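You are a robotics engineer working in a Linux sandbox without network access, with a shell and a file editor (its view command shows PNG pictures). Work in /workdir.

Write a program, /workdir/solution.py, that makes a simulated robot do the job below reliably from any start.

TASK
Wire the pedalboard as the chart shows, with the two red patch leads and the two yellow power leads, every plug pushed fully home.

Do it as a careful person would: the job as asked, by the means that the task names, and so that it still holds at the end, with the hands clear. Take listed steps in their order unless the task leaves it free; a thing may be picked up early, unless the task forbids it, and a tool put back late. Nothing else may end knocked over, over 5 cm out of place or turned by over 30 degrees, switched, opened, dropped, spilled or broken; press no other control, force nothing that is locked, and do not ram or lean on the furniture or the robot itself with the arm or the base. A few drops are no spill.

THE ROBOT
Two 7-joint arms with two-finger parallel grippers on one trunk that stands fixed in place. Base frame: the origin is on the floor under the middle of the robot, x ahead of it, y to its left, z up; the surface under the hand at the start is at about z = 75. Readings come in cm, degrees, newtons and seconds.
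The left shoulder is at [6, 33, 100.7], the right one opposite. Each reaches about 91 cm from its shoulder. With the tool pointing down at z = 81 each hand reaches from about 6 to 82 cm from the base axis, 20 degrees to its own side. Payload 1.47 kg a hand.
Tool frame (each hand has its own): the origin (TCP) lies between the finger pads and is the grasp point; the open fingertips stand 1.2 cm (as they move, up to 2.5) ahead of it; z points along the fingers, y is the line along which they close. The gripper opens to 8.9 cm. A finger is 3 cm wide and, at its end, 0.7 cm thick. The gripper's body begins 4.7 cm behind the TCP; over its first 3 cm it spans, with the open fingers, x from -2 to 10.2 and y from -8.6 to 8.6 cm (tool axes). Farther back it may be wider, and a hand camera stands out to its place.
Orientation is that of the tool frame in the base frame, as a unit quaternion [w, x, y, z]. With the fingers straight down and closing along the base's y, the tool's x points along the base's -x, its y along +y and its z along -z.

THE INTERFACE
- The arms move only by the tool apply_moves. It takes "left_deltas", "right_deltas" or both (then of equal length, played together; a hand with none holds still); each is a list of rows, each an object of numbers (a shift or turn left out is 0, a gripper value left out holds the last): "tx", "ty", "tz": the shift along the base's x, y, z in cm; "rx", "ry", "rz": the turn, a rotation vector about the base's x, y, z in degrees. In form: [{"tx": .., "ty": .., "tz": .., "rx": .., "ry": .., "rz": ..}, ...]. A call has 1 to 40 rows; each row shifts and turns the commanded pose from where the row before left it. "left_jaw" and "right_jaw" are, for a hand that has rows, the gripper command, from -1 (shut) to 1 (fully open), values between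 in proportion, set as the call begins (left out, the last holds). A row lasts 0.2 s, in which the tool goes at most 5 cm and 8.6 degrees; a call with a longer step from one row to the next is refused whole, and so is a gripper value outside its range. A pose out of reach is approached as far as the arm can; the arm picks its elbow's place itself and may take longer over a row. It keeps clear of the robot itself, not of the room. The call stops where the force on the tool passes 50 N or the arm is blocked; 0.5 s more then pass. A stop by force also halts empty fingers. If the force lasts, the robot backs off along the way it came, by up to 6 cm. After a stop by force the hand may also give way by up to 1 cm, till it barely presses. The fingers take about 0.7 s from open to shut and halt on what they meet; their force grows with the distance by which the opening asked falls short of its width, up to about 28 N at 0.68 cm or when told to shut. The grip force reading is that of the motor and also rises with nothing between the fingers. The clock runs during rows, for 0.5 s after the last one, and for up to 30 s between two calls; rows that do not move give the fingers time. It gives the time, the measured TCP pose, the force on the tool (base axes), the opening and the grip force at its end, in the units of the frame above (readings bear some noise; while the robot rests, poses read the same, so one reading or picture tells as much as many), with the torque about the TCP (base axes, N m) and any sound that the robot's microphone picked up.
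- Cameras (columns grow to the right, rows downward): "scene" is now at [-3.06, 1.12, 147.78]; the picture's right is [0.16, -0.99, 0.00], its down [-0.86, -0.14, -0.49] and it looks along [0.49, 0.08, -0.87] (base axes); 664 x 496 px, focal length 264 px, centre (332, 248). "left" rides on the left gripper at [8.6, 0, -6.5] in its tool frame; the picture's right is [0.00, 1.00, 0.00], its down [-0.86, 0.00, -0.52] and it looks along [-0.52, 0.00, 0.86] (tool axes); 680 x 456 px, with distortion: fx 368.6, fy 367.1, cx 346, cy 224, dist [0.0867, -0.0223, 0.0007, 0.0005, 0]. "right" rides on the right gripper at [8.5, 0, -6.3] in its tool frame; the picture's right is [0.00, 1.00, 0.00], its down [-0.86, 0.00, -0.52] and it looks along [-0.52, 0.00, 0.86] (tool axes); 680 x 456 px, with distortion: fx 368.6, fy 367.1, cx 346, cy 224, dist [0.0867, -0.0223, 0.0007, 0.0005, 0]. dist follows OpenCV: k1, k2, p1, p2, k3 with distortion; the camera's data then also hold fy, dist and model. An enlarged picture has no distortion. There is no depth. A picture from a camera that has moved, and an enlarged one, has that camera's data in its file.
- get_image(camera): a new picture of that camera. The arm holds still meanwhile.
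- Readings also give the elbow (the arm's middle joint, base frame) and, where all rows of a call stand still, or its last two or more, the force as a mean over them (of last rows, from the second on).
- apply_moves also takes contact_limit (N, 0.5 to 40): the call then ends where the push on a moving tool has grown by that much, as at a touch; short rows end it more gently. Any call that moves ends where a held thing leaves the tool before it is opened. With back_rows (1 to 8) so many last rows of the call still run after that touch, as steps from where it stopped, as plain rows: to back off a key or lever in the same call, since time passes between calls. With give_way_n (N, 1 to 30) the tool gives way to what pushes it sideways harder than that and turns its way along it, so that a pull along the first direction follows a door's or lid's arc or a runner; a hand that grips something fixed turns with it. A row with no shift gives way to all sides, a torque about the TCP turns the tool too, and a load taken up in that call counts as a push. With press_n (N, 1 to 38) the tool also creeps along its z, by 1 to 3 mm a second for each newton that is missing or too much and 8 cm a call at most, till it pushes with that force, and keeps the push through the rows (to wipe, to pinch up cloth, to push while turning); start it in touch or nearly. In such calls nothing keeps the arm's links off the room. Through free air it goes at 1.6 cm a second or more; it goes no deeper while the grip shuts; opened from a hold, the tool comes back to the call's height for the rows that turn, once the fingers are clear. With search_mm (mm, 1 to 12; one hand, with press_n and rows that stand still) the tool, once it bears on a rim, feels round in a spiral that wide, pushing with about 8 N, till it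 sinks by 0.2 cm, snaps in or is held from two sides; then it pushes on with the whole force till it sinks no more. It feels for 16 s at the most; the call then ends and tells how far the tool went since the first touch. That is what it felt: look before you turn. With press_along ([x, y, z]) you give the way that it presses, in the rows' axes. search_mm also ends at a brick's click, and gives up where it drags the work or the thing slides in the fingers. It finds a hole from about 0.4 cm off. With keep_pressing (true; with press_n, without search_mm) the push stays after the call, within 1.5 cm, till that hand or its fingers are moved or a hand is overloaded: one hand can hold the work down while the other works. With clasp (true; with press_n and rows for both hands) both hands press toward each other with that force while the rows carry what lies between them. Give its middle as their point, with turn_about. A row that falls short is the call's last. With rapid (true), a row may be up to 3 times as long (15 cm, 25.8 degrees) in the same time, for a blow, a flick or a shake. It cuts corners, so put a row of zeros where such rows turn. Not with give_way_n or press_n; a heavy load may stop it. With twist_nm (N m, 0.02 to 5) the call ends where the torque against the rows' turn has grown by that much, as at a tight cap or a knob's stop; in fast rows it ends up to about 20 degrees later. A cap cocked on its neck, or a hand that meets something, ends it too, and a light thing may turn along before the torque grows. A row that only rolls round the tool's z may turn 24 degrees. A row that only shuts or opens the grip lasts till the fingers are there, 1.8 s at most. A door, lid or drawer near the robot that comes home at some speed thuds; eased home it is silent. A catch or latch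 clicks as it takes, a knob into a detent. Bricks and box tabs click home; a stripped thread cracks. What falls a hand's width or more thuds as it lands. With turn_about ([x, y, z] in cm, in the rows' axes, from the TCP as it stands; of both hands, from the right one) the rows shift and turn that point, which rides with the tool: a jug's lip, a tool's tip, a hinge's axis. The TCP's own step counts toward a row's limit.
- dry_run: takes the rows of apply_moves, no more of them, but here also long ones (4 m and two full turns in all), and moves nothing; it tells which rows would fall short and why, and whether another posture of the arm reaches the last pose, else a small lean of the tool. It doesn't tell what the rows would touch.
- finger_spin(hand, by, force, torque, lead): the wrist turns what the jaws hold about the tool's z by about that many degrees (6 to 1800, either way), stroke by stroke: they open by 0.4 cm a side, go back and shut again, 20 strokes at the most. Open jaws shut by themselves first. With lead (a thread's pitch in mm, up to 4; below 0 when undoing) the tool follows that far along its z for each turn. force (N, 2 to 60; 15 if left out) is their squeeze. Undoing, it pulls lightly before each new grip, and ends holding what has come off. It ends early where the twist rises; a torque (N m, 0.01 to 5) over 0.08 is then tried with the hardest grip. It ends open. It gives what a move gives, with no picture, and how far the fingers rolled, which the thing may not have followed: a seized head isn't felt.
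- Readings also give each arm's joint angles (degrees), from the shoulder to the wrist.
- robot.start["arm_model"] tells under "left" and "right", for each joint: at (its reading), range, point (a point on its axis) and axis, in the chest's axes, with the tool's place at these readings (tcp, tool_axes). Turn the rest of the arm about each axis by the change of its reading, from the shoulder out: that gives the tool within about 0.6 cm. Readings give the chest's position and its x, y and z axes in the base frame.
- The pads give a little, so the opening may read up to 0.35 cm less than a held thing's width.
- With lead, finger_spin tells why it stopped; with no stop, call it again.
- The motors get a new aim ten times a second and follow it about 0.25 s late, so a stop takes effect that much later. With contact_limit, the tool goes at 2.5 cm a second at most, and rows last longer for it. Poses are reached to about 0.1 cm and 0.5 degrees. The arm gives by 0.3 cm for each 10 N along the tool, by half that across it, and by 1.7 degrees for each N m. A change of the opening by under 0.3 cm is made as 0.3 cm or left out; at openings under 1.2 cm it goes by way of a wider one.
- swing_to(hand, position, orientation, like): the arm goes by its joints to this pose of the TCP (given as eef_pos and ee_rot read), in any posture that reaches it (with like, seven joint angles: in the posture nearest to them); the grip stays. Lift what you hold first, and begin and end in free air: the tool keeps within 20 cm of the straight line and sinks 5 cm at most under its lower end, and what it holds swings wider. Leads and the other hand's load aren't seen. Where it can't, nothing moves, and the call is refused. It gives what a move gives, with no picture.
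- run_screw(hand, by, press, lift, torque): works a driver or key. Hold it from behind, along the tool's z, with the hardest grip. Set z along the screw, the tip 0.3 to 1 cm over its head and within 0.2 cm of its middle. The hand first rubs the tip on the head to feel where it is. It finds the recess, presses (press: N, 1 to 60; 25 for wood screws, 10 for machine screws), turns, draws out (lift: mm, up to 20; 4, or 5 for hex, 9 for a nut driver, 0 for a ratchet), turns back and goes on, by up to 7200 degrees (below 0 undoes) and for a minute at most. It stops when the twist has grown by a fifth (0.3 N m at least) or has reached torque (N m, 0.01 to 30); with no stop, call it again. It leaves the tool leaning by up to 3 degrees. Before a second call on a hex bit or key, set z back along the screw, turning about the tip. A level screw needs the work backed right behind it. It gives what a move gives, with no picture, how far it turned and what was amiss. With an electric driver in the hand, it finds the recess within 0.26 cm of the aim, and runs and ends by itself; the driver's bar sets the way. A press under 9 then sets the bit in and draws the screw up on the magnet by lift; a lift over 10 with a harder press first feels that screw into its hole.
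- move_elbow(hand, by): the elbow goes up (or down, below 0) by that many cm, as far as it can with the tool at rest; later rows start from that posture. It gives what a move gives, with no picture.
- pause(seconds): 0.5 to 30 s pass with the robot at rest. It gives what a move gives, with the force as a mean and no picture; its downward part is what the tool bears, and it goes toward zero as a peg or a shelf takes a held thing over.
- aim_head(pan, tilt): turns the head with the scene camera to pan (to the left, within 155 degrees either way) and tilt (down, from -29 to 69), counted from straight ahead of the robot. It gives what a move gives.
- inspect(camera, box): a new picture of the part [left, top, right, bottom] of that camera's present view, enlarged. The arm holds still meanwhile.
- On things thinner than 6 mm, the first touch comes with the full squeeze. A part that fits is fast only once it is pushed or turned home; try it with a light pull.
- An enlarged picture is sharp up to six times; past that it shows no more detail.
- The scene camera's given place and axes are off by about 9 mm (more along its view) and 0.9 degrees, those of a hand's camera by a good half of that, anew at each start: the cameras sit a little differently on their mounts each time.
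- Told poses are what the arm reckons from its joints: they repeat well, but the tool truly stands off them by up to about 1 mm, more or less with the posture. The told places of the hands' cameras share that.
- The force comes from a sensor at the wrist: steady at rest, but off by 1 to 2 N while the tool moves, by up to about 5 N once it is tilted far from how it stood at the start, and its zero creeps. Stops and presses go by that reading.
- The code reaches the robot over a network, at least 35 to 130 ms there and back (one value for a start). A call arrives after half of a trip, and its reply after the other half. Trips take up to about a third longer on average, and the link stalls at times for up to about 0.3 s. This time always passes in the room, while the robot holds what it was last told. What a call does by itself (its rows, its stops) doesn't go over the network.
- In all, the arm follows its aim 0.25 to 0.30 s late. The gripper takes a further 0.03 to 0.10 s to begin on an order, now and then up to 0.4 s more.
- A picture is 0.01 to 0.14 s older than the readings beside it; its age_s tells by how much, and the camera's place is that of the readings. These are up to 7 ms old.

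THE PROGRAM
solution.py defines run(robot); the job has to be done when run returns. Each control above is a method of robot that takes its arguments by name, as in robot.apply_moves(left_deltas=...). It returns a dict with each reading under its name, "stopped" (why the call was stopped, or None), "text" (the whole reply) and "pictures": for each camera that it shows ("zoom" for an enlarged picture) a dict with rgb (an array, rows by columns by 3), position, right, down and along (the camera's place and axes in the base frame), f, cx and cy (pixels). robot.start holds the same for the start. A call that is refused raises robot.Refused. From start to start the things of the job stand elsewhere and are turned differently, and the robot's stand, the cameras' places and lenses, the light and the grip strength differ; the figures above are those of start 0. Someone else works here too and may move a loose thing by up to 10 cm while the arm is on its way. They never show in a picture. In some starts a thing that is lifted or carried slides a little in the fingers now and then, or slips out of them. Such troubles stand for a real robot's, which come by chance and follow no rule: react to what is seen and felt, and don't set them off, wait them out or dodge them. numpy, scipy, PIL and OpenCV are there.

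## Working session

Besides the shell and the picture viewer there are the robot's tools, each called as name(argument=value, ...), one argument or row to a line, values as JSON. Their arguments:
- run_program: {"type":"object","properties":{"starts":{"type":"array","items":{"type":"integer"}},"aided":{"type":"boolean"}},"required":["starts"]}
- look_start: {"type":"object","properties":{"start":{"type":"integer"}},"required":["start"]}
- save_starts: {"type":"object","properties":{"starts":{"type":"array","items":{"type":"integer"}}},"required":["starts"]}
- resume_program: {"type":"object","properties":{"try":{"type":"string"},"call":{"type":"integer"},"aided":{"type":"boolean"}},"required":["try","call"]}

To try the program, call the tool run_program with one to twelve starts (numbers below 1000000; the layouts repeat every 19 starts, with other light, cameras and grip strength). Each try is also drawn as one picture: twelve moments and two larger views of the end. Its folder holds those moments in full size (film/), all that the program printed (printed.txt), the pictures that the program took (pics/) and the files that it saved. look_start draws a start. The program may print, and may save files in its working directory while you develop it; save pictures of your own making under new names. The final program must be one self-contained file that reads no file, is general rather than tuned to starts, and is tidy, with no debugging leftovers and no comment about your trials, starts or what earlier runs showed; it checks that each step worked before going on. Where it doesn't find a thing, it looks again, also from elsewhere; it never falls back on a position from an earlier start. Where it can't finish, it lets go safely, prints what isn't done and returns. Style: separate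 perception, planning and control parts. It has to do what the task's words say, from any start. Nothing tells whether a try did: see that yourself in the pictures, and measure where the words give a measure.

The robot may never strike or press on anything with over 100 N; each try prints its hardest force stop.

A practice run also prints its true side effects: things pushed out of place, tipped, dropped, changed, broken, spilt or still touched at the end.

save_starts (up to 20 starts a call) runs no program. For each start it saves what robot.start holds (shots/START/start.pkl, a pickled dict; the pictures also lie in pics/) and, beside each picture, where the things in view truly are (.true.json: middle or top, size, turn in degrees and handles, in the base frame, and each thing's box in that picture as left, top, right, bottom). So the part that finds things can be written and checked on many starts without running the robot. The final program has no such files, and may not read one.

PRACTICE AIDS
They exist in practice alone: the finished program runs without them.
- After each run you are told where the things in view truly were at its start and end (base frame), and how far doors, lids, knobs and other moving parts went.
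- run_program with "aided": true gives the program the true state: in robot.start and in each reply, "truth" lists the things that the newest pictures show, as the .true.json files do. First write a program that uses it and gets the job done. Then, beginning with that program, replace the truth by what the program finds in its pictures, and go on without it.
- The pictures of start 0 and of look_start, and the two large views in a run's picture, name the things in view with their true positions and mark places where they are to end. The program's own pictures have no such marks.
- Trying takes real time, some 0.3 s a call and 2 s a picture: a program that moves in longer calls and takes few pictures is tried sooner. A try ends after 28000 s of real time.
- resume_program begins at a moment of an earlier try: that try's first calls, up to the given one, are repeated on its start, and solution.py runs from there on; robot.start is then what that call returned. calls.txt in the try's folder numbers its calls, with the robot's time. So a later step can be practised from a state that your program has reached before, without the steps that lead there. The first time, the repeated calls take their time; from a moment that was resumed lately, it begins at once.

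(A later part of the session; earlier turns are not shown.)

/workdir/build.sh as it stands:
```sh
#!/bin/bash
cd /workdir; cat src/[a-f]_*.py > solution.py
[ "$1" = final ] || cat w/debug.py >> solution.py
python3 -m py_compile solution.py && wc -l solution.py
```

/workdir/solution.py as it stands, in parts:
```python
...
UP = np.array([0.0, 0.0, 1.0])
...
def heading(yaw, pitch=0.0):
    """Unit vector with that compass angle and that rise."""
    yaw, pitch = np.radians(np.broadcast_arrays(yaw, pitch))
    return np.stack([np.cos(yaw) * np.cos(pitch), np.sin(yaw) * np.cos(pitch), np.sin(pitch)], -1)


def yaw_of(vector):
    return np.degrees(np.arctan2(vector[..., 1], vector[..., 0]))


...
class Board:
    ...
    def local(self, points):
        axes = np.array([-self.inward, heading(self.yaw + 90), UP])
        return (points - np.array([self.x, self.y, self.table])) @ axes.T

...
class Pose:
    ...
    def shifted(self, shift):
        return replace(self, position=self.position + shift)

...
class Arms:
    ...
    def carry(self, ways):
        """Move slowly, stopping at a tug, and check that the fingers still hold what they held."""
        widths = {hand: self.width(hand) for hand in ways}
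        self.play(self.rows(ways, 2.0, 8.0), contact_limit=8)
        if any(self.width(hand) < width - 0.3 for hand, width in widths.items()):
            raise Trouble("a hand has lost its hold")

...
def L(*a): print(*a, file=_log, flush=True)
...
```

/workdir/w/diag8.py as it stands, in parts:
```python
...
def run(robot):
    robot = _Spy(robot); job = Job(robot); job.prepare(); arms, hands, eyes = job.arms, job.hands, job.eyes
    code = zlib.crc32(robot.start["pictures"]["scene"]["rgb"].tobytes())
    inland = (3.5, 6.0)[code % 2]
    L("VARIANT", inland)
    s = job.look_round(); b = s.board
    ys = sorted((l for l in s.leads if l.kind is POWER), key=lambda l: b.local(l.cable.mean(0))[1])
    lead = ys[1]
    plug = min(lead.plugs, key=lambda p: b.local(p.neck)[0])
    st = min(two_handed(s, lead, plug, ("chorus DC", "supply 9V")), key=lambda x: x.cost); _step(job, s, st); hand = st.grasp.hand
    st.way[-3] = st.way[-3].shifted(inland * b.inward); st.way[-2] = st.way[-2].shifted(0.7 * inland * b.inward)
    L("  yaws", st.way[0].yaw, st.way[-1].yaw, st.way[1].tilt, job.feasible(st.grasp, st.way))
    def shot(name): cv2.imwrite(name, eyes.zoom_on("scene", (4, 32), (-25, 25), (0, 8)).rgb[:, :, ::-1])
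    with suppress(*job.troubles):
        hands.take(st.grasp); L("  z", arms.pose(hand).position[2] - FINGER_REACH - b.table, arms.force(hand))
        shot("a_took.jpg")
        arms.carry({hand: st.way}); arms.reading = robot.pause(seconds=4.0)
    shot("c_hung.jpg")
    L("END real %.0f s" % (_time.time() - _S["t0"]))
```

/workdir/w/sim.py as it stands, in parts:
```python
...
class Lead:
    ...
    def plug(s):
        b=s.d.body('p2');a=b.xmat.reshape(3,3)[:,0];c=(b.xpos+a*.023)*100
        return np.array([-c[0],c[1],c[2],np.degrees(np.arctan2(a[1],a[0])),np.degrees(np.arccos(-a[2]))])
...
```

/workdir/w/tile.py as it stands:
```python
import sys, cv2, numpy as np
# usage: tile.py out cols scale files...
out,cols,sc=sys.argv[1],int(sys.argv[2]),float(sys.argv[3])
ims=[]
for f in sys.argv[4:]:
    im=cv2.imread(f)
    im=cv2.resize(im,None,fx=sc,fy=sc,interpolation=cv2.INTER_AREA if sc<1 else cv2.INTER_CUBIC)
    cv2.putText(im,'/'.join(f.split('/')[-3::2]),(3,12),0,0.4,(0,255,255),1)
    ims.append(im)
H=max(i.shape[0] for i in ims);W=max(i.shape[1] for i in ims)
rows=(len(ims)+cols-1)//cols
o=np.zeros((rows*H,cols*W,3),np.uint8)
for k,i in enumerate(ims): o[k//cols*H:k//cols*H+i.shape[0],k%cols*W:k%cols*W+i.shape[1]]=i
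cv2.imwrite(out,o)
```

View /workdir/w/t.png

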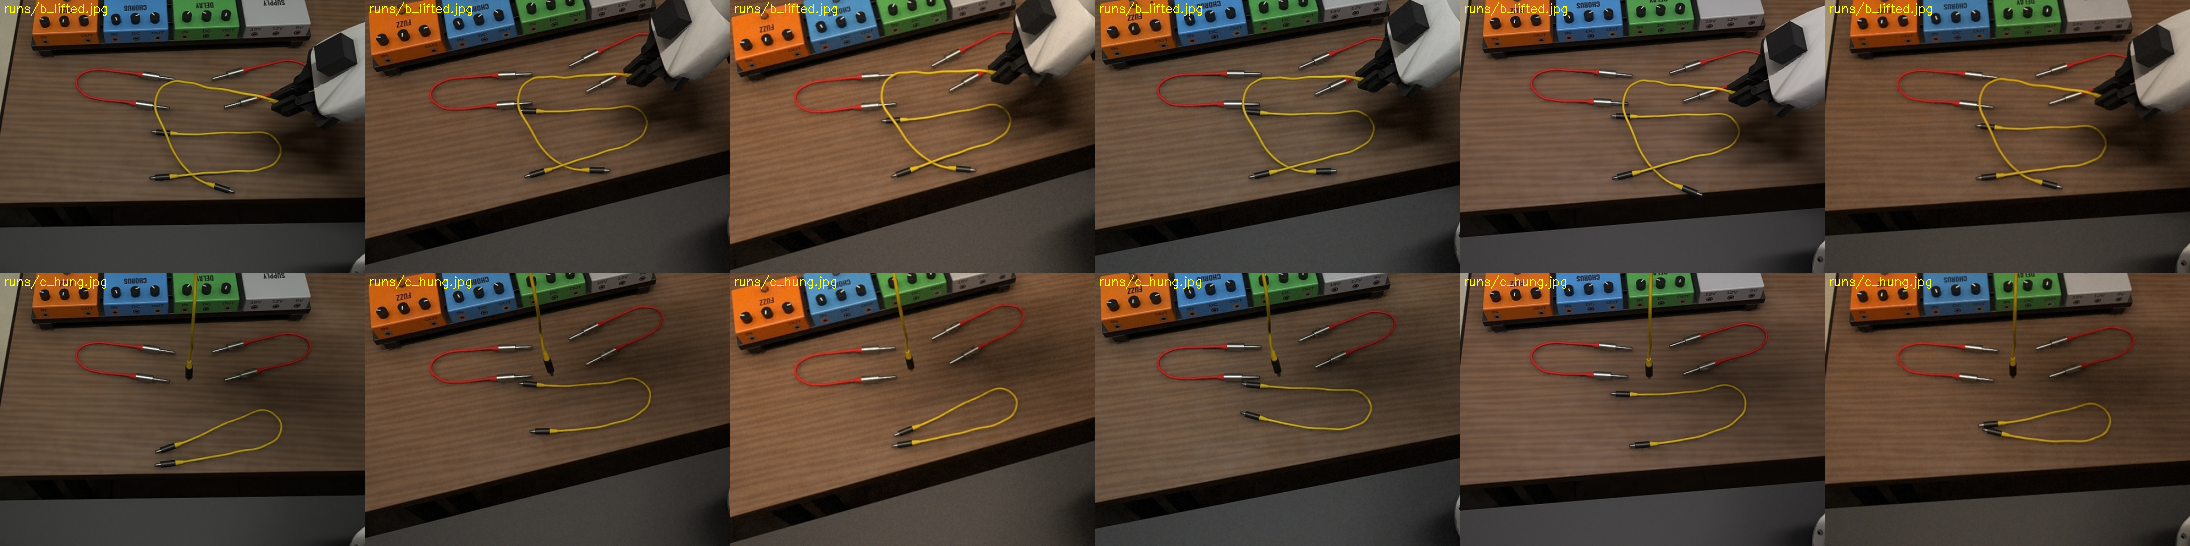

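View /workdir/w/t2.png

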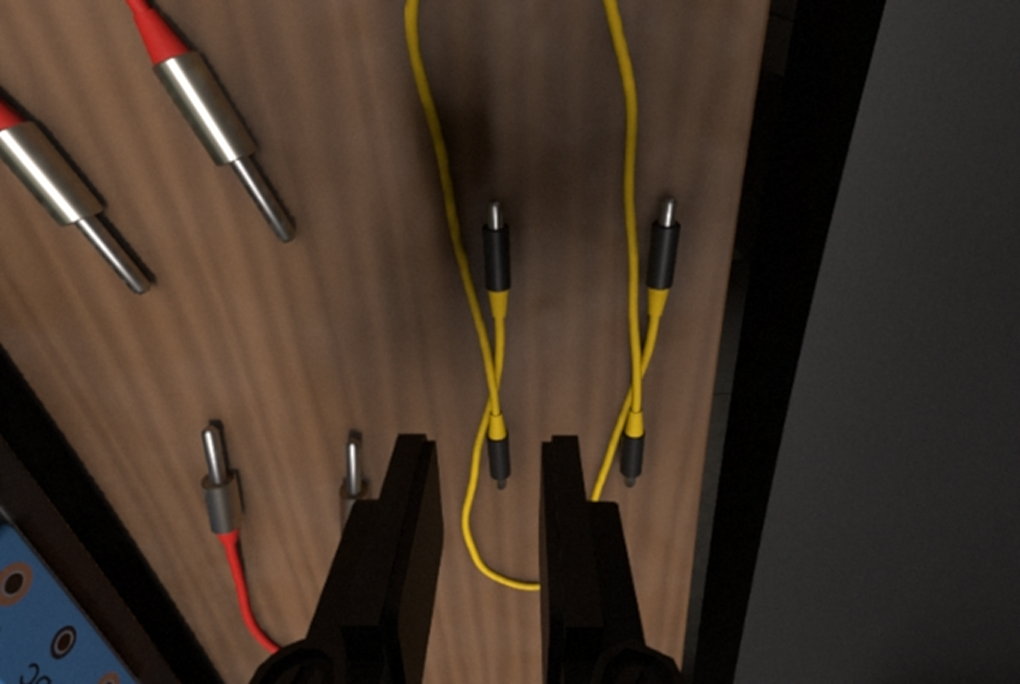

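```bash
cd /workdir; python3 - <<'E'
s=open('w/diag8.py').read()
s=s.replace('inland = (3.5, 6.0)[code % 2]','inland = "LOW" if code % 3 else "MID"')
s=s.replace('''    st.way[-3] = st.way[-3].shifted(inland * b.inward); st.way[-2] = st.way[-2].shifted(0.7 * inland * b.inward)
''','''    lifted = st.way[-3].shifted(3.0 * b.inward); back = -heading(yaw_of(st.grasp.plug.axis))
    mids = [lifted.shifted(32 * back + 9 * UP + 3 * b.inward), lifted.shifted(26 * back + 27 * UP + b.inward)] if inland == "LOW" else [lifted.shifted(24 * back + 22 * UP + 4 * b.inward)]
    st.way[-3:-1] = [lifted] + mids
    L("  way", *[b.local(p.position) for p in st.way])
''')
s=s.replace('''        arms.carry({hand: st.way}); arms''','''        arms.carry({hand: st.way[:3]}); shot("b_lifted.jpg")
        arms.carry({hand: st.way[3:]}); arms''')
open('w/diag9.py','w').write(s)
E
./build.sh; cat w/diag9.py >> solution.py; python3 -m py_compile solution.py
```

```text
2343 solution.py
```

run_program(
  starts=[2,21,40,59,78,97,116,135,154,173,1009,1085],
  aided=true,
)

```text
start 2: the program ran to its end; ended at 156 s after 66 calls; force stops 0; side effects: pedal power a is still touched; picture: runs/053_start2/film.png
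truly, at the start (base frame, cm): red patch lead middle [41.2, 9.7, 75.4]; jack plug middle [42.3, 0.1, 75.7], turned 169.0 degrees; jack plug middle [36.4, 1.3, 75.7], turned 169.0 degrees; red patch lead middle [42.3, -23.0, 75.4]; jack plug middle [36.8, -15.0, 75.7], turned 16.0 degrees; jack plug middle [42.6, -13.4, 75.7], turned 16.0 degrees; yellow power lead middle [27.5, 1.1, 75.2]; power plug middle [28.6, -10.3, 75.5], turned 177.0 degrees; power plug middle [22.6, -10.0, 75.5], turned 177.0 degrees; yellow power lead middle [26.9, -12.3, 75.3]; power plug middle [23.4, -0.8, 75.5], turned -2.0 degrees; power plug middle [29.4, -1.0, 75.5], turned -2.0 degrees; pedalboard middle [53.7, -2.6, 79.7], turned -89.0 degrees
truly, at the end (base frame, cm): red patch lead middle [41.2, 9.7, 75.4]; jack plug middle [42.3, 0.1, 75.7], turned 169.0 degrees; jack plug middle [36.4, 1.3, 75.7], turned 169.0 degrees; red patch lead middle [42.3, -23.0, 75.4]; jack plug middle [36.8, -15.0, 75.7], turned 16.0 degrees; jack plug middle [42.6, -13.4, 75.7], turned 16.0 degrees; yellow power lead middle [29.5, -4.3, 113.1]; power plug middle [28.6, -10.0, 127.6], turned -178.0 degrees; power plug middle [28.3, -3.6, 92.5], turned 5.0 degrees; yellow power lead middle [27.6, -13.3, 75.3]; power plug middle [24.1, -2.3, 75.5], turned 1.0 degrees; power plug middle [25.9, -2.2, 75.5], turned 19.0 degrees

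start 21: the program ran to its end; ended at 168 s after 67 calls; force stops 0; side effects: pedal power a is still touched; picture: runs/053_start21/film.png
truly, at the start (base frame, cm): red patch lead middle [41.2, 9.7, 75.4]; jack plug middle [42.3, 0.1, 75.7], turned 169.0 degrees; jack plug middle [36.4, 1.3, 75.7], turned 169.0 degrees; red patch lead middle [42.3, -23.0, 75.4]; jack plug middle [36.8, -15.0, 75.7], turned 16.0 degrees; jack plug middle [42.6, -13.4, 75.7], turned 16.0 degrees; yellow power lead middle [27.5, 1.1, 75.2]; power plug middle [28.6, -10.3, 75.5], turned 177.0 degrees; power plug middle [22.6, -10.0, 75.5], turned 177.0 degrees; yellow power lead middle [26.9, -12.3, 75.3]; power plug middle [23.4, -0.8, 75.5], turned -2.0 degrees; power plug middle [29.4, -1.0, 75.5], turned -2.0 degrees; pedalboard middle [53.7, -2.6, 79.7], turned -89.0 degrees
truly, at the end (base frame, cm): red patch lead middle [41.2, 9.7, 75.4]; jack plug middle [42.3, 0.1, 75.7], turned 169.0 degrees; jack plug middle [36.4, 1.3, 75.7], turned 169.0 degrees; red patch lead middle [42.3, -23.0, 75.4]; jack plug middle [36.8, -15.0, 75.7], turned 16.0 degrees; jack plug middle [42.6, -13.4, 75.7], turned 16.0 degrees; yellow power lead middle [29.1, -4.7, 113.0]; power plug middle [28.5, -10.2, 127.6], turned -178.0 degrees; power plug middle [27.8, -4.1, 92.3], turned 7.0 degrees; yellow power lead middle [27.5, -11.0, 75.3]; power plug middle [26.2, 1.0, 75.5], turned -7.0 degrees; power plug middle [28.8, -0.2, 75.5], turned 2.0 degrees

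start 40: the program ran to its end; ended at 169 s after 67 calls; force stops 0; side effects: pedal power a is still touched; picture: runs/053_start40/film.png
truly, at the start (base frame, cm): red patch lead middle [41.2, 9.7, 75.4]; jack plug middle [42.3, 0.1, 75.7], turned 169.0 degrees; jack plug middle [36.4, 1.3, 75.7], turned 169.0 degrees; red patch lead middle [42.3, -23.0, 75.4]; jack plug middle [36.8, -15.0, 75.7], turned 16.0 degrees; jack plug middle [42.6, -13.4, 75.7], turned 16.0 degrees; yellow power lead middle [27.5, 1.1, 75.2]; power plug middle [28.6, -10.3, 75.5], turned 177.0 degrees; power plug middle [22.6, -10.0, 75.5], turned 177.0 degrees; yellow power lead middle [26.9, -12.3, 75.3]; power plug middle [23.4, -0.8, 75.5], turned -2.0 degrees; power plug middle [29.4, -1.0, 75.5], turned -2.0 degrees; pedalboard middle [53.7, -2.6, 79.7], turned -89.0 degrees; purple key switch middle [40.7, -47.8, 76.5], turned -180.0 degrees; orange key switch middle [49.1, -47.8, 76.5], turned -90.0 degrees; wiring chart middle [75.8, 2.8, 88.3], turned -98.0 degrees
truly, at the end (base frame, cm): red patch lead middle [41.2, 9.7, 75.4]; jack plug middle [42.3, 0.1, 75.7], turned 169.0 degrees; jack plug middle [36.7, 1.2, 75.7], turned 172.0 degrees; red patch lead middle [42.3, -23.0, 75.4]; jack plug middle [36.8, -15.0, 75.7], turned 16.0 degrees; jack plug middle [42.6, -13.4, 75.7], turned 16.0 degrees; yellow power lead middle [28.7, -5.8, 112.4]; power plug middle [28.6, -10.1, 127.6], turned -180.0 degrees; power plug middle [27.5, -5.7, 91.7], turned 22.0 degrees; yellow power lead middle [29.8, -11.0, 75.3]; power plug middle [33.6, 0.1, 75.5], turned -34.0 degrees; power plug middle [34.6, -1.2, 75.5], turned -18.0 degrees

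start 59: the program ran to its end; ended at 157 s after 69 calls; force stops 0; side effects: pedal power a is still touched; picture: runs/053_start59/film.png
truly, at the start (base frame, cm): red patch lead middle [41.2, 9.7, 75.4]; jack plug middle [42.3, 0.1, 75.7], turned 169.0 degrees; jack plug middle [36.4, 1.3, 75.7], turned 169.0 degrees; red patch lead middle [42.3, -23.0, 75.4]; jack plug middle [36.8, -15.0, 75.7], turned 16.0 degrees; jack plug middle [42.6, -13.4, 75.7], turned 16.0 degrees; yellow power lead middle [27.5, 1.1, 75.2]; power plug middle [28.6, -10.3, 75.5], turned 177.0 degrees; power plug middle [22.6, -10.0, 75.5], turned 177.0 degrees; yellow power lead middle [26.9, -12.3, 75.3]; power plug middle [23.4, -0.8, 75.5], turned -2.0 degrees; power plug middle [29.4, -1.0, 75.5], turned -2.0 degrees; pedalboard middle [53.7, -2.6, 79.7], turned -89.0 degrees; purple key switch middle [40.7, -47.8, 76.5], turned -180.0 degrees; orange key switch middle [49.1, -47.8, 76.5], turned -90.0 degrees; switch rack middle [44.9, -50.0, 75.5], turned -90.0 degrees
truly, at the end (base frame, cm): red patch lead middle [41.2, 9.7, 75.4]; jack plug middle [42.3, 0.1, 75.7], turned 169.0 degrees; jack plug middle [36.6, 1.2, 75.7], turned 170.0 degrees; red patch lead middle [42.3, -23.0, 75.4]; jack plug middle [36.8, -15.0, 75.7], turned 16.0 degrees; jack plug middle [42.6, -13.4, 75.7], turned 16.0 degrees; yellow power lead middle [29.4, -4.5, 113.0]; power plug middle [28.5, -10.2, 127.5], turned -179.0 degrees; power plug middle [28.1, -3.8, 92.3], turned 1.0 degrees; yellow power lead middle [28.0, -12.1, 75.3]; power plug middle [26.9, -0.6, 75.5], turned -13.0 degrees; power plug middle [29.9, -0.8, 75.5], turned -3.0 degrees

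start 78: the program ran to its end; ended at 159 s after 69 calls; force stops 0; side effects: pedal power a is still touched; picture: runs/053_start78/film.png
truly, at the start (base frame, cm): red patch lead middle [41.2, 9.7, 75.4]; jack plug middle [42.3, 0.1, 75.7], turned 169.0 degrees; jack plug middle [36.4, 1.3, 75.7], turned 169.0 degrees; red patch lead middle [42.3, -23.0, 75.4]; jack plug middle [36.8, -15.0, 75.7], turned 16.0 degrees; jack plug middle [42.6, -13.4, 75.7], turned 16.0 degrees; yellow power lead middle [27.5, 1.1, 75.2]; power plug middle [28.6, -10.3, 75.5], turned 177.0 degrees; power plug middle [22.6, -10.0, 75.5], turned 177.0 degrees; yellow power lead middle [26.9, -12.3, 75.3]; power plug middle [23.4, -0.8, 75.5], turned -2.0 degrees; power plug middle [29.4, -1.0, 75.5], turned -2.0 degrees; pedalboard middle [53.7, -2.6, 79.7], turned -89.0 degrees; purple key switch middle [40.7, -47.8, 76.5], turned -180.0 degrees; orange key switch middle [49.1, -47.8, 76.5], turned -90.0 degrees; switch rack middle [44.9, -50.0, 75.5], turned -90.0 degrees
truly, at the end (base frame, cm): red patch lead middle [41.2, 9.7, 75.4]; jack plug middle [42.3, 0.1, 75.7], turned 169.0 degrees; jack plug middle [36.4, 1.3, 75.7], turned 169.0 degrees; red patch lead middle [42.3, -23.0, 75.4]; jack plug middle [36.8, -15.0, 75.7], turned 16.0 degrees; jack plug middle [42.6, -13.4, 75.7], turned 16.0 degrees; yellow power lead middle [29.2, -5.0, 112.6]; power plug middle [28.6, -10.3, 127.6], turned -178.0 degrees; power plug middle [27.9, -4.6, 91.9], turned 11.0 degrees; yellow power lead middle [31.4, -10.8, 75.3]; power plug middle [31.5, 1.3, 75.5], turned -20.0 degrees; power plug middle [37.9, -1.1, 75.5], turned -24.0 degrees

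start 97: the program ran to its end; ended at 167 s after 67 calls; force stops 0; side effects: pedal power a is still touched; picture: runs/053_start97/film.png
truly, at the start (base frame, cm): red patch lead middle [41.2, 9.7, 75.4]; jack plug middle [42.3, 0.1, 75.7], turned 169.0 degrees; jack plug middle [36.4, 1.3, 75.7], turned 169.0 degrees; red patch lead middle [42.3, -23.0, 75.4]; jack plug middle [36.8, -15.0, 75.7], turned 16.0 degrees; jack plug middle [42.6, -13.4, 75.7], turned 16.0 degrees; yellow power lead middle [27.5, 1.1, 75.2]; power plug middle [28.6, -10.3, 75.5], turned 177.0 degrees; power plug middle [22.6, -10.0, 75.5], turned 177.0 degrees; yellow power lead middle [26.9, -12.3, 75.3]; power plug middle [23.4, -0.8, 75.5], turned -2.0 degrees; power plug middle [29.4, -1.0, 75.5], turned -2.0 degrees; pedalboard middle [53.7, -2.6, 79.7], turned -89.0 degrees; purple key switch middle [40.7, -47.8, 76.5], turned -180.0 degrees; orange key switch middle [49.1, -47.8, 76.5], turned -90.0 degrees; switch rack middle [44.9, -50.0, 75.5], turned -90.0 degrees
truly, at the end (base frame, cm): red patch lead middle [41.2, 9.7, 75.4]; jack plug middle [42.3, 0.1, 75.7], turned 169.0 degrees; jack plug middle [36.4, 1.3, 75.7], turned 169.0 degrees; red patch lead middle [42.3, -23.0, 75.4]; jack plug middle [36.8, -15.0, 75.7], turned 16.0 degrees; jack plug middle [42.6, -13.4, 75.7], turned 16.0 degrees; yellow power lead middle [29.4, -4.6, 113.2]; power plug middle [28.5, -10.2, 127.7], turned 175.0 degrees; power plug middle [28.1, -4.1, 92.6], turned 10.0 degrees; yellow power lead middle [28.3, -11.1, 75.3]; power plug middle [24.4, 0.3, 75.5], turned 1.0 degrees; power plug middle [27.8, -0.2, 75.5], turned 16.0 degrees

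start 116: the program ran to its end; ended at 164 s after 67 calls; force stops 0; side effects: pedal power a is still touched; picture: runs/053_start116/film.png
truly, at the start (base frame, cm): red patch lead middle [41.2, 9.7, 75.4]; jack plug middle [42.3, 0.1, 75.7], turned 169.0 degrees; jack plug middle [36.4, 1.3, 75.7], turned 169.0 degrees; red patch lead middle [42.3, -23.0, 75.4]; jack plug middle [36.8, -15.0, 75.7], turned 16.0 degrees; jack plug middle [42.6, -13.4, 75.7], turned 16.0 degrees; yellow power lead middle [27.5, 1.1, 75.2]; power plug middle [28.6, -10.3, 75.5], turned 177.0 degrees; power plug middle [22.6, -10.0, 75.5], turned 177.0 degrees; yellow power lead middle [26.9, -12.3, 75.3]; power plug middle [23.4, -0.8, 75.5], turned -2.0 degrees; power plug middle [29.4, -1.0, 75.5], turned -2.0 degrees; pedalboard middle [53.7, -2.7, 79.7], turned -89.0 degrees; wiring chart middle [75.8, 2.8, 88.3], turned -98.0 degrees
truly, at the end (base frame, cm): red patch lead middle [41.2, 9.7, 75.4]; jack plug middle [42.3, 0.1, 75.7], turned 169.0 degrees; jack plug middle [36.4, 1.3, 75.7], turned 169.0 degrees; red patch lead middle [42.3, -23.0, 75.4]; jack plug middle [36.8, -15.0, 75.7], turned 16.0 degrees; jack plug middle [42.6, -13.4, 75.7], turned 16.0 degrees; yellow power lead middle [28.7, -5.8, 112.4]; power plug middle [28.6, -10.3, 127.5], turned -178.0 degrees; power plug middle [27.4, -5.8, 91.7], turned 20.0 degrees; yellow power lead middle [29.1, -10.3, 75.3]; power plug middle [30.5, 2.5, 75.5], turned -19.0 degrees; power plug middle [34.9, -1.4, 75.5], turned -17.0 degrees

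start 135: the program ran to its end; ended at 155 s after 68 calls; force stops 0; side effects: pedal power a is still touched; picture: runs/053_start135/film.png
truly, at the start (base frame, cm): red patch lead middle [41.2, 9.7, 75.4]; jack plug middle [42.3, 0.1, 75.7], turned 169.0 degrees; jack plug middle [36.4, 1.3, 75.7], turned 169.0 degrees; red patch lead middle [42.3, -23.0, 75.4]; jack plug middle [36.8, -15.0, 75.7], turned 16.0 degrees; jack plug middle [42.6, -13.4, 75.7], turned 16.0 degrees; yellow power lead middle [27.5, 1.1, 75.2]; power plug middle [28.6, -10.3, 75.5], turned 177.0 degrees; power plug middle [22.6, -10.0, 75.5], turned 177.0 degrees; yellow power lead middle [26.9, -12.3, 75.3]; power plug middle [23.4, -0.8, 75.5], turned -2.0 degrees; power plug middle [29.4, -1.0, 75.5], turned -2.0 degrees; pedalboard middle [53.7, -2.6, 79.7], turned -89.0 degrees; purple key switch middle [40.7, -47.8, 76.5], turned -180.0 degrees; orange key switch middle [49.1, -47.8, 76.5], turned -90.0 degrees; switch rack middle [44.9, -50.0, 75.5], turned -90.0 degrees
truly, at the end (base frame, cm): red patch lead middle [41.2, 9.7, 75.4]; jack plug middle [42.3, 0.1, 75.7], turned 169.0 degrees; jack plug middle [36.5, 1.3, 75.7], turned 170.0 degrees; red patch lead middle [42.3, -23.0, 75.4]; jack plug middle [36.8, -15.0, 75.7], turned 16.0 degrees; jack plug middle [42.6, -13.4, 75.7], turned 16.0 degrees; yellow power lead middle [28.9, -4.9, 112.6]; power plug middle [28.6, -10.3, 127.6], turned -178.0 degrees; power plug middle [27.6, -4.6, 91.9], turned 16.0 degrees; yellow power lead middle [28.9, -11.4, 75.3]; power plug middle [28.4, 0.7, 75.5], turned -16.0 degrees; power plug middle [34.7, -1.3, 75.5], turned -20.0 degrees

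start 154: the program ran to its end; ended at 163 s after 67 calls; force stops 0; side effects: pedal power a is still touched; picture: runs/053_start154/film.png
truly, at the start (base frame, cm): red patch lead middle [41.2, 9.7, 75.4]; jack plug middle [42.3, 0.1, 75.7], turned 169.0 degrees; jack plug middle [36.4, 1.3, 75.7], turned 169.0 degrees; red patch lead middle [42.3, -23.0, 75.4]; jack plug middle [36.8, -15.0, 75.7], turned 16.0 degrees; jack plug middle [42.6, -13.4, 75.7], turned 16.0 degrees; yellow power lead middle [27.5, 1.1, 75.2]; power plug middle [28.6, -10.3, 75.5], turned 177.0 degrees; power plug middle [22.6, -10.0, 75.5], turned 177.0 degrees; yellow power lead middle [26.9, -12.3, 75.3]; power plug middle [23.4, -0.8, 75.5], turned -2.0 degrees; power plug middle [29.4, -1.0, 75.5], turned -2.0 degrees; pedalboard middle [53.7, -2.6, 79.7], turned -89.0 degrees; purple key switch middle [40.7, -47.8, 76.5], turned -180.0 degrees; orange key switch middle [49.1, -47.8, 76.5], turned -90.0 degrees; switch rack middle [44.9, -50.0, 75.5], turned -90.0 degrees
truly, at the end (base frame, cm): red patch lead middle [41.2, 9.7, 75.4]; jack plug middle [42.3, 0.1, 75.7], turned 169.0 degrees; jack plug middle [36.4, 1.3, 75.7], turned 170.0 degrees; red patch lead middle [42.3, -23.0, 75.4]; jack plug middle [36.8, -15.0, 75.7], turned 16.0 degrees; jack plug middle [42.6, -13.4, 75.7], turned 16.0 degrees; yellow power lead middle [28.8, -5.7, 112.5]; power plug middle [28.6, -10.2, 127.5], turned -179.0 degrees; power plug middle [27.5, -5.6, 91.7], turned 21.0 degrees; yellow power lead middle [28.7, -10.7, 75.3]; power plug middle [28.6, 2.1, 75.5], turned -13.0 degrees; power plug middle [34.3, -1.3, 75.5], turned -13.0 degrees

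start 173: the program ran to its end; ended at 158 s after 69 calls; force stops 0; side effects: pedal power a is still touched; picture: runs/053_start173/film.png
truly, at the start (base frame, cm): red patch lead middle [41.2, 9.7, 75.4]; jack plug middle [42.3, 0.1, 75.7], turned 169.0 degrees; jack plug middle [36.4, 1.3, 75.7], turned 169.0 degrees; red patch lead middle [42.3, -23.0, 75.4]; jack plug middle [36.8, -15.0, 75.7], turned 16.0 degrees; jack plug middle [42.6, -13.4, 75.7], turned 16.0 degrees; yellow power lead middle [27.5, 1.1, 75.2]; power plug middle [28.6, -10.3, 75.5], turned 177.0 degrees; power plug middle [22.6, -10.0, 75.5], turned 177.0 degrees; yellow power lead middle [26.9, -12.3, 75.3]; power plug middle [23.4, -0.8, 75.5], turned -2.0 degrees; power plug middle [29.4, -1.0, 75.5], turned -2.0 degrees; pedalboard middle [53.7, -2.6, 79.7], turned -89.0 degrees
truly, at the end (base frame, cm): red patch lead middle [41.2, 9.7, 75.4]; jack plug middle [42.3, 0.1, 75.7], turned 169.0 degrees; jack plug middle [36.4, 1.3, 75.7], turned 169.0 degrees; red patch lead middle [42.3, -23.0, 75.4]; jack plug middle [36.8, -15.0, 75.7], turned 16.0 degrees; jack plug middle [42.6, -13.4, 75.7], turned 16.0 degrees; yellow power lead middle [29.2, -5.0, 112.6]; power plug middle [28.6, -10.3, 127.6], turned -179.0 degrees; power plug middle [27.8, -4.7, 91.9], turned 16.0 degrees; yellow power lead middle [28.7, -10.9, 75.3]; power plug middle [31.7, 0.4, 75.5], turned -37.0 degrees; power plug middle [34.8, -1.5, 75.5], turned -19.0 degrees

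start 1009: the program ran to its end; ended at 162 s after 67 calls; force stops 0; side effects: pedal power a is still touched; picture: runs/053_start1009/film.png
truly, at the start (base frame, cm): red patch lead middle [41.2, 9.7, 75.4]; jack plug middle [42.3, 0.1, 75.7], turned 169.0 degrees; jack plug middle [36.4, 1.3, 75.7], turned 169.0 degrees; red patch lead middle [42.3, -23.0, 75.4]; jack plug middle [36.8, -15.0, 75.7], turned 16.0 degrees; jack plug middle [42.6, -13.4, 75.7], turned 16.0 degrees; yellow power lead middle [27.5, 1.1, 75.2]; power plug middle [28.6, -10.3, 75.5], turned 177.0 degrees; power plug middle [22.6, -10.0, 75.5], turned 177.0 degrees; yellow power lead middle [26.9, -12.3, 75.3]; power plug middle [23.4, -0.8, 75.5], turned -2.0 degrees; power plug middle [29.4, -1.0, 75.5], turned -2.0 degrees; pedalboard middle [53.7, -2.6, 79.7], turned -89.0 degrees; purple key switch middle [40.7, -47.8, 76.5], turned -180.0 degrees; orange key switch middle [49.1, -47.8, 76.5], turned -90.0 degrees; switch rack middle [44.9, -50.0, 75.5], turned -90.0 degrees
truly, at the end (base frame, cm): red patch lead middle [41.2, 9.7, 75.4]; jack plug middle [42.3, 0.1, 75.7], turned 169.0 degrees; jack plug middle [36.4, 1.3, 75.7], turned 169.0 degrees; red patch lead middle [42.3, -23.0, 75.4]; jack plug middle [36.8, -15.0, 75.7], turned 16.0 degrees; jack plug middle [42.6, -13.4, 75.7], turned 16.0 degrees; yellow power lead middle [29.2, -5.0, 113.0]; power plug middle [28.7, -10.4, 127.6], turned -178.0 degrees; power plug middle [27.9, -4.6, 92.3], turned 13.0 degrees; yellow power lead middle [29.8, -11.0, 75.3]; power plug middle [25.8, 1.5, 75.5], turned 2.0 degrees; power plug middle [34.9, -0.9, 75.5], turned -13.0 degrees

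start 1085: the program ran to its end; ended at 164 s after 68 calls; force stops 0; side effects: pedal power a is still touched; picture: runs/053_start1085/film.png
truly, at the start (base frame, cm): red patch lead middle [41.2, 9.7, 75.4]; jack plug middle [42.3, 0.1, 75.7], turned 169.0 degrees; jack plug middle [36.4, 1.3, 75.7], turned 169.0 degrees; red patch lead middle [42.3, -23.0, 75.4]; jack plug middle [36.8, -15.0, 75.7], turned 16.0 degrees; jack plug middle [42.6, -13.4, 75.7], turned 16.0 degrees; yellow power lead middle [27.5, 1.1, 75.2]; power plug middle [28.6, -10.3, 75.5], turned 177.0 degrees; power plug middle [22.6, -10.0, 75.5], turned 177.0 degrees; yellow power lead middle [26.9, -12.3, 75.3]; power plug middle [23.4, -0.8, 75.5], turned -2.0 degrees; power plug middle [29.4, -1.0, 75.5], turned -2.0 degrees; pedalboard middle [53.7, -2.6, 79.7], turned -89.0 degrees; wiring chart middle [75.8, 2.8, 88.3], turned -98.0 degrees; purple key switch middle [40.7, -47.8, 76.5], turned -180.0 degrees; orange key switch middle [49.1, -47.8, 76.5], turned -90.0 degrees
truly, at the end (base frame, cm): red patch lead middle [41.2, 9.7, 75.4]; jack plug middle [42.3, 0.1, 75.7], turned 169.0 degrees; jack plug middle [36.5, 1.3, 75.7], turned 170.0 degrees; red patch lead middle [42.3, -23.0, 75.4]; jack plug middle [36.8, -15.0, 75.7], turned 16.0 degrees; jack plug middle [42.6, -13.4, 75.7], turned 16.0 degrees; yellow power lead middle [29.9, -5.3, 113.0]; power plug middle [28.7, -10.3, 127.5], turned -178.0 degrees; power plug middle [28.7, -4.5, 92.3], turned -6.0 degrees; yellow power lead middle [30.7, -10.1, 75.3]; power plug middle [33.2, 2.1, 75.5], turned -25.0 degrees; power plug middle [35.3, -0.9, 75.5], turned -8.0 degrees
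```

```bash
cd /workdir; for d in runs/053_*; do echo $d $(grep -e VARIANT -e thud -e '  way' -e yaws -e TROUBLE -e dry $d/log.txt | grep -v 'TROUBLE [345][0-9] ' | cut -c1-120 | tr '\n' ' '); done; python3 w/tile.py w/t.png 6 0.5 runs/053_*/b_lifted.jpg runs/053_*/c_hung.jpg
```

```text
runs/053_start1009 VARIANT LOW way [19.26 -6.7 2.62] [ 16.92 -14.67 18. ] [11.26 17.22 27. ] [13.76 11.24 45. ] [19.21 -7.77 54.6 ] yaws -93.25500840917218 -90.0 -35.0 True
runs/053_start1085 VARIANT LOW way [19.25 -6.64 2.62] [ 17.05 -14.6 18. ] [10.83 17.23 27. ] [13.43 11.26 45. ] [19.17 -7.8 54.6 ] yaws -94.519445906318 -90.0 -35.0 True
runs/053_start116 VARIANT LOW way [19.27 -6.69 2.62] [ 17.18 -14.64 18. ] [10.53 17.15 27. ] [13.21 11.19 45. ] [19.17 -7.81 54.6 ] yaws -95.2906010992703 -90.0 -35.0 True
runs/053_start135 VARIANT MID way [19.26 -6.7 2.62] [ 17.1 -14.65 18. ] [10.57 9.21 40. ] [19.19 -7.8 54.6 ] yaws -94.66071428453115 -90.0 -35.0 True
runs/053_start154 VARIANT LOW way [19.25 -6.68 2.62] [ 17.05 -14.64 18. ] [10.86 17.2 27. ] [13.46 11.23 45. ] [19.15 -7.86 54.6 ] yaws -94.60983197611665 -90.0 -35.0 True
runs/053_start173 VARIANT MID way [19.27 -6.66 2.62] [ 17.16 -14.61 18. ] [10.48 9.24 40. ] [19.17 -7.84 54.6 ] yaws -95.14956994440627 -90.0 -35.0 True TROUBLE 60 stopped in row 12 (right hand): the force on the tool changed by as much as was asked; the commanded pose n
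runs/053_start2 VARIANT MID way [19.29 -6.63 2.62] [ 17.09 -14.59 18. ] [10.69 9.29 40. ] [19.17 -7.75 54.6 ] yaws -94.48642675383833 -90.0 -35.0 True
runs/053_start21 VARIANT LOW way [19.29 -6.69 2.62] [ 17.21 -14.64 18. ] [10.52 17.15 27. ] [13.21 11.19 45. ] [19.18 -7.81 54.6 ] yaws -95.28400193364064 -90.0 -35.0 True
runs/053_start40 VARIANT LOW way [19.24 -6.69 2.62] [ 17.08 -14.64 18. ] [10.7 17.18 27. ] [13.34 11.21 45. ] [19.18 -7.77 54.6 ] yaws -94.76454958662224 -90.0 -35.0 True
runs/053_start59 VARIANT MID way [19.21 -6.66 2.62] [ 16.94 -14.63 18. ] [10.76 9.27 40. ] [19.16 -7.79 54.6 ] yaws -94.06212009861775 -90.0 -35.0 True TROUBLE 60 stopped in row 12 (right hand): the force on the tool changed by as much as was asked; the commanded pose n
runs/053_start78 VARIANT MID way [19.24 -6.69 2.62] [ 17.16 -14.63 18. ] [10.4 9.21 40. ] [19.18 -7.87 54.6 ] yaws -95.30263368358969 -90.0 -35.0 True TROUBLE 60 stopped in row 11 (right hand): the force on the tool changed by as much as was asked; the commanded pose n
runs/053_start97 VARIANT LOW way [19.25 -6.69 2.62] [ 17.04 -14.66 18. ] [10.88 17.19 27. ] [13.47 11.22 45. ] [19.18 -7.78 54.6 ] yaws -94.3603619251532 -90.0 -35.0 True
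```

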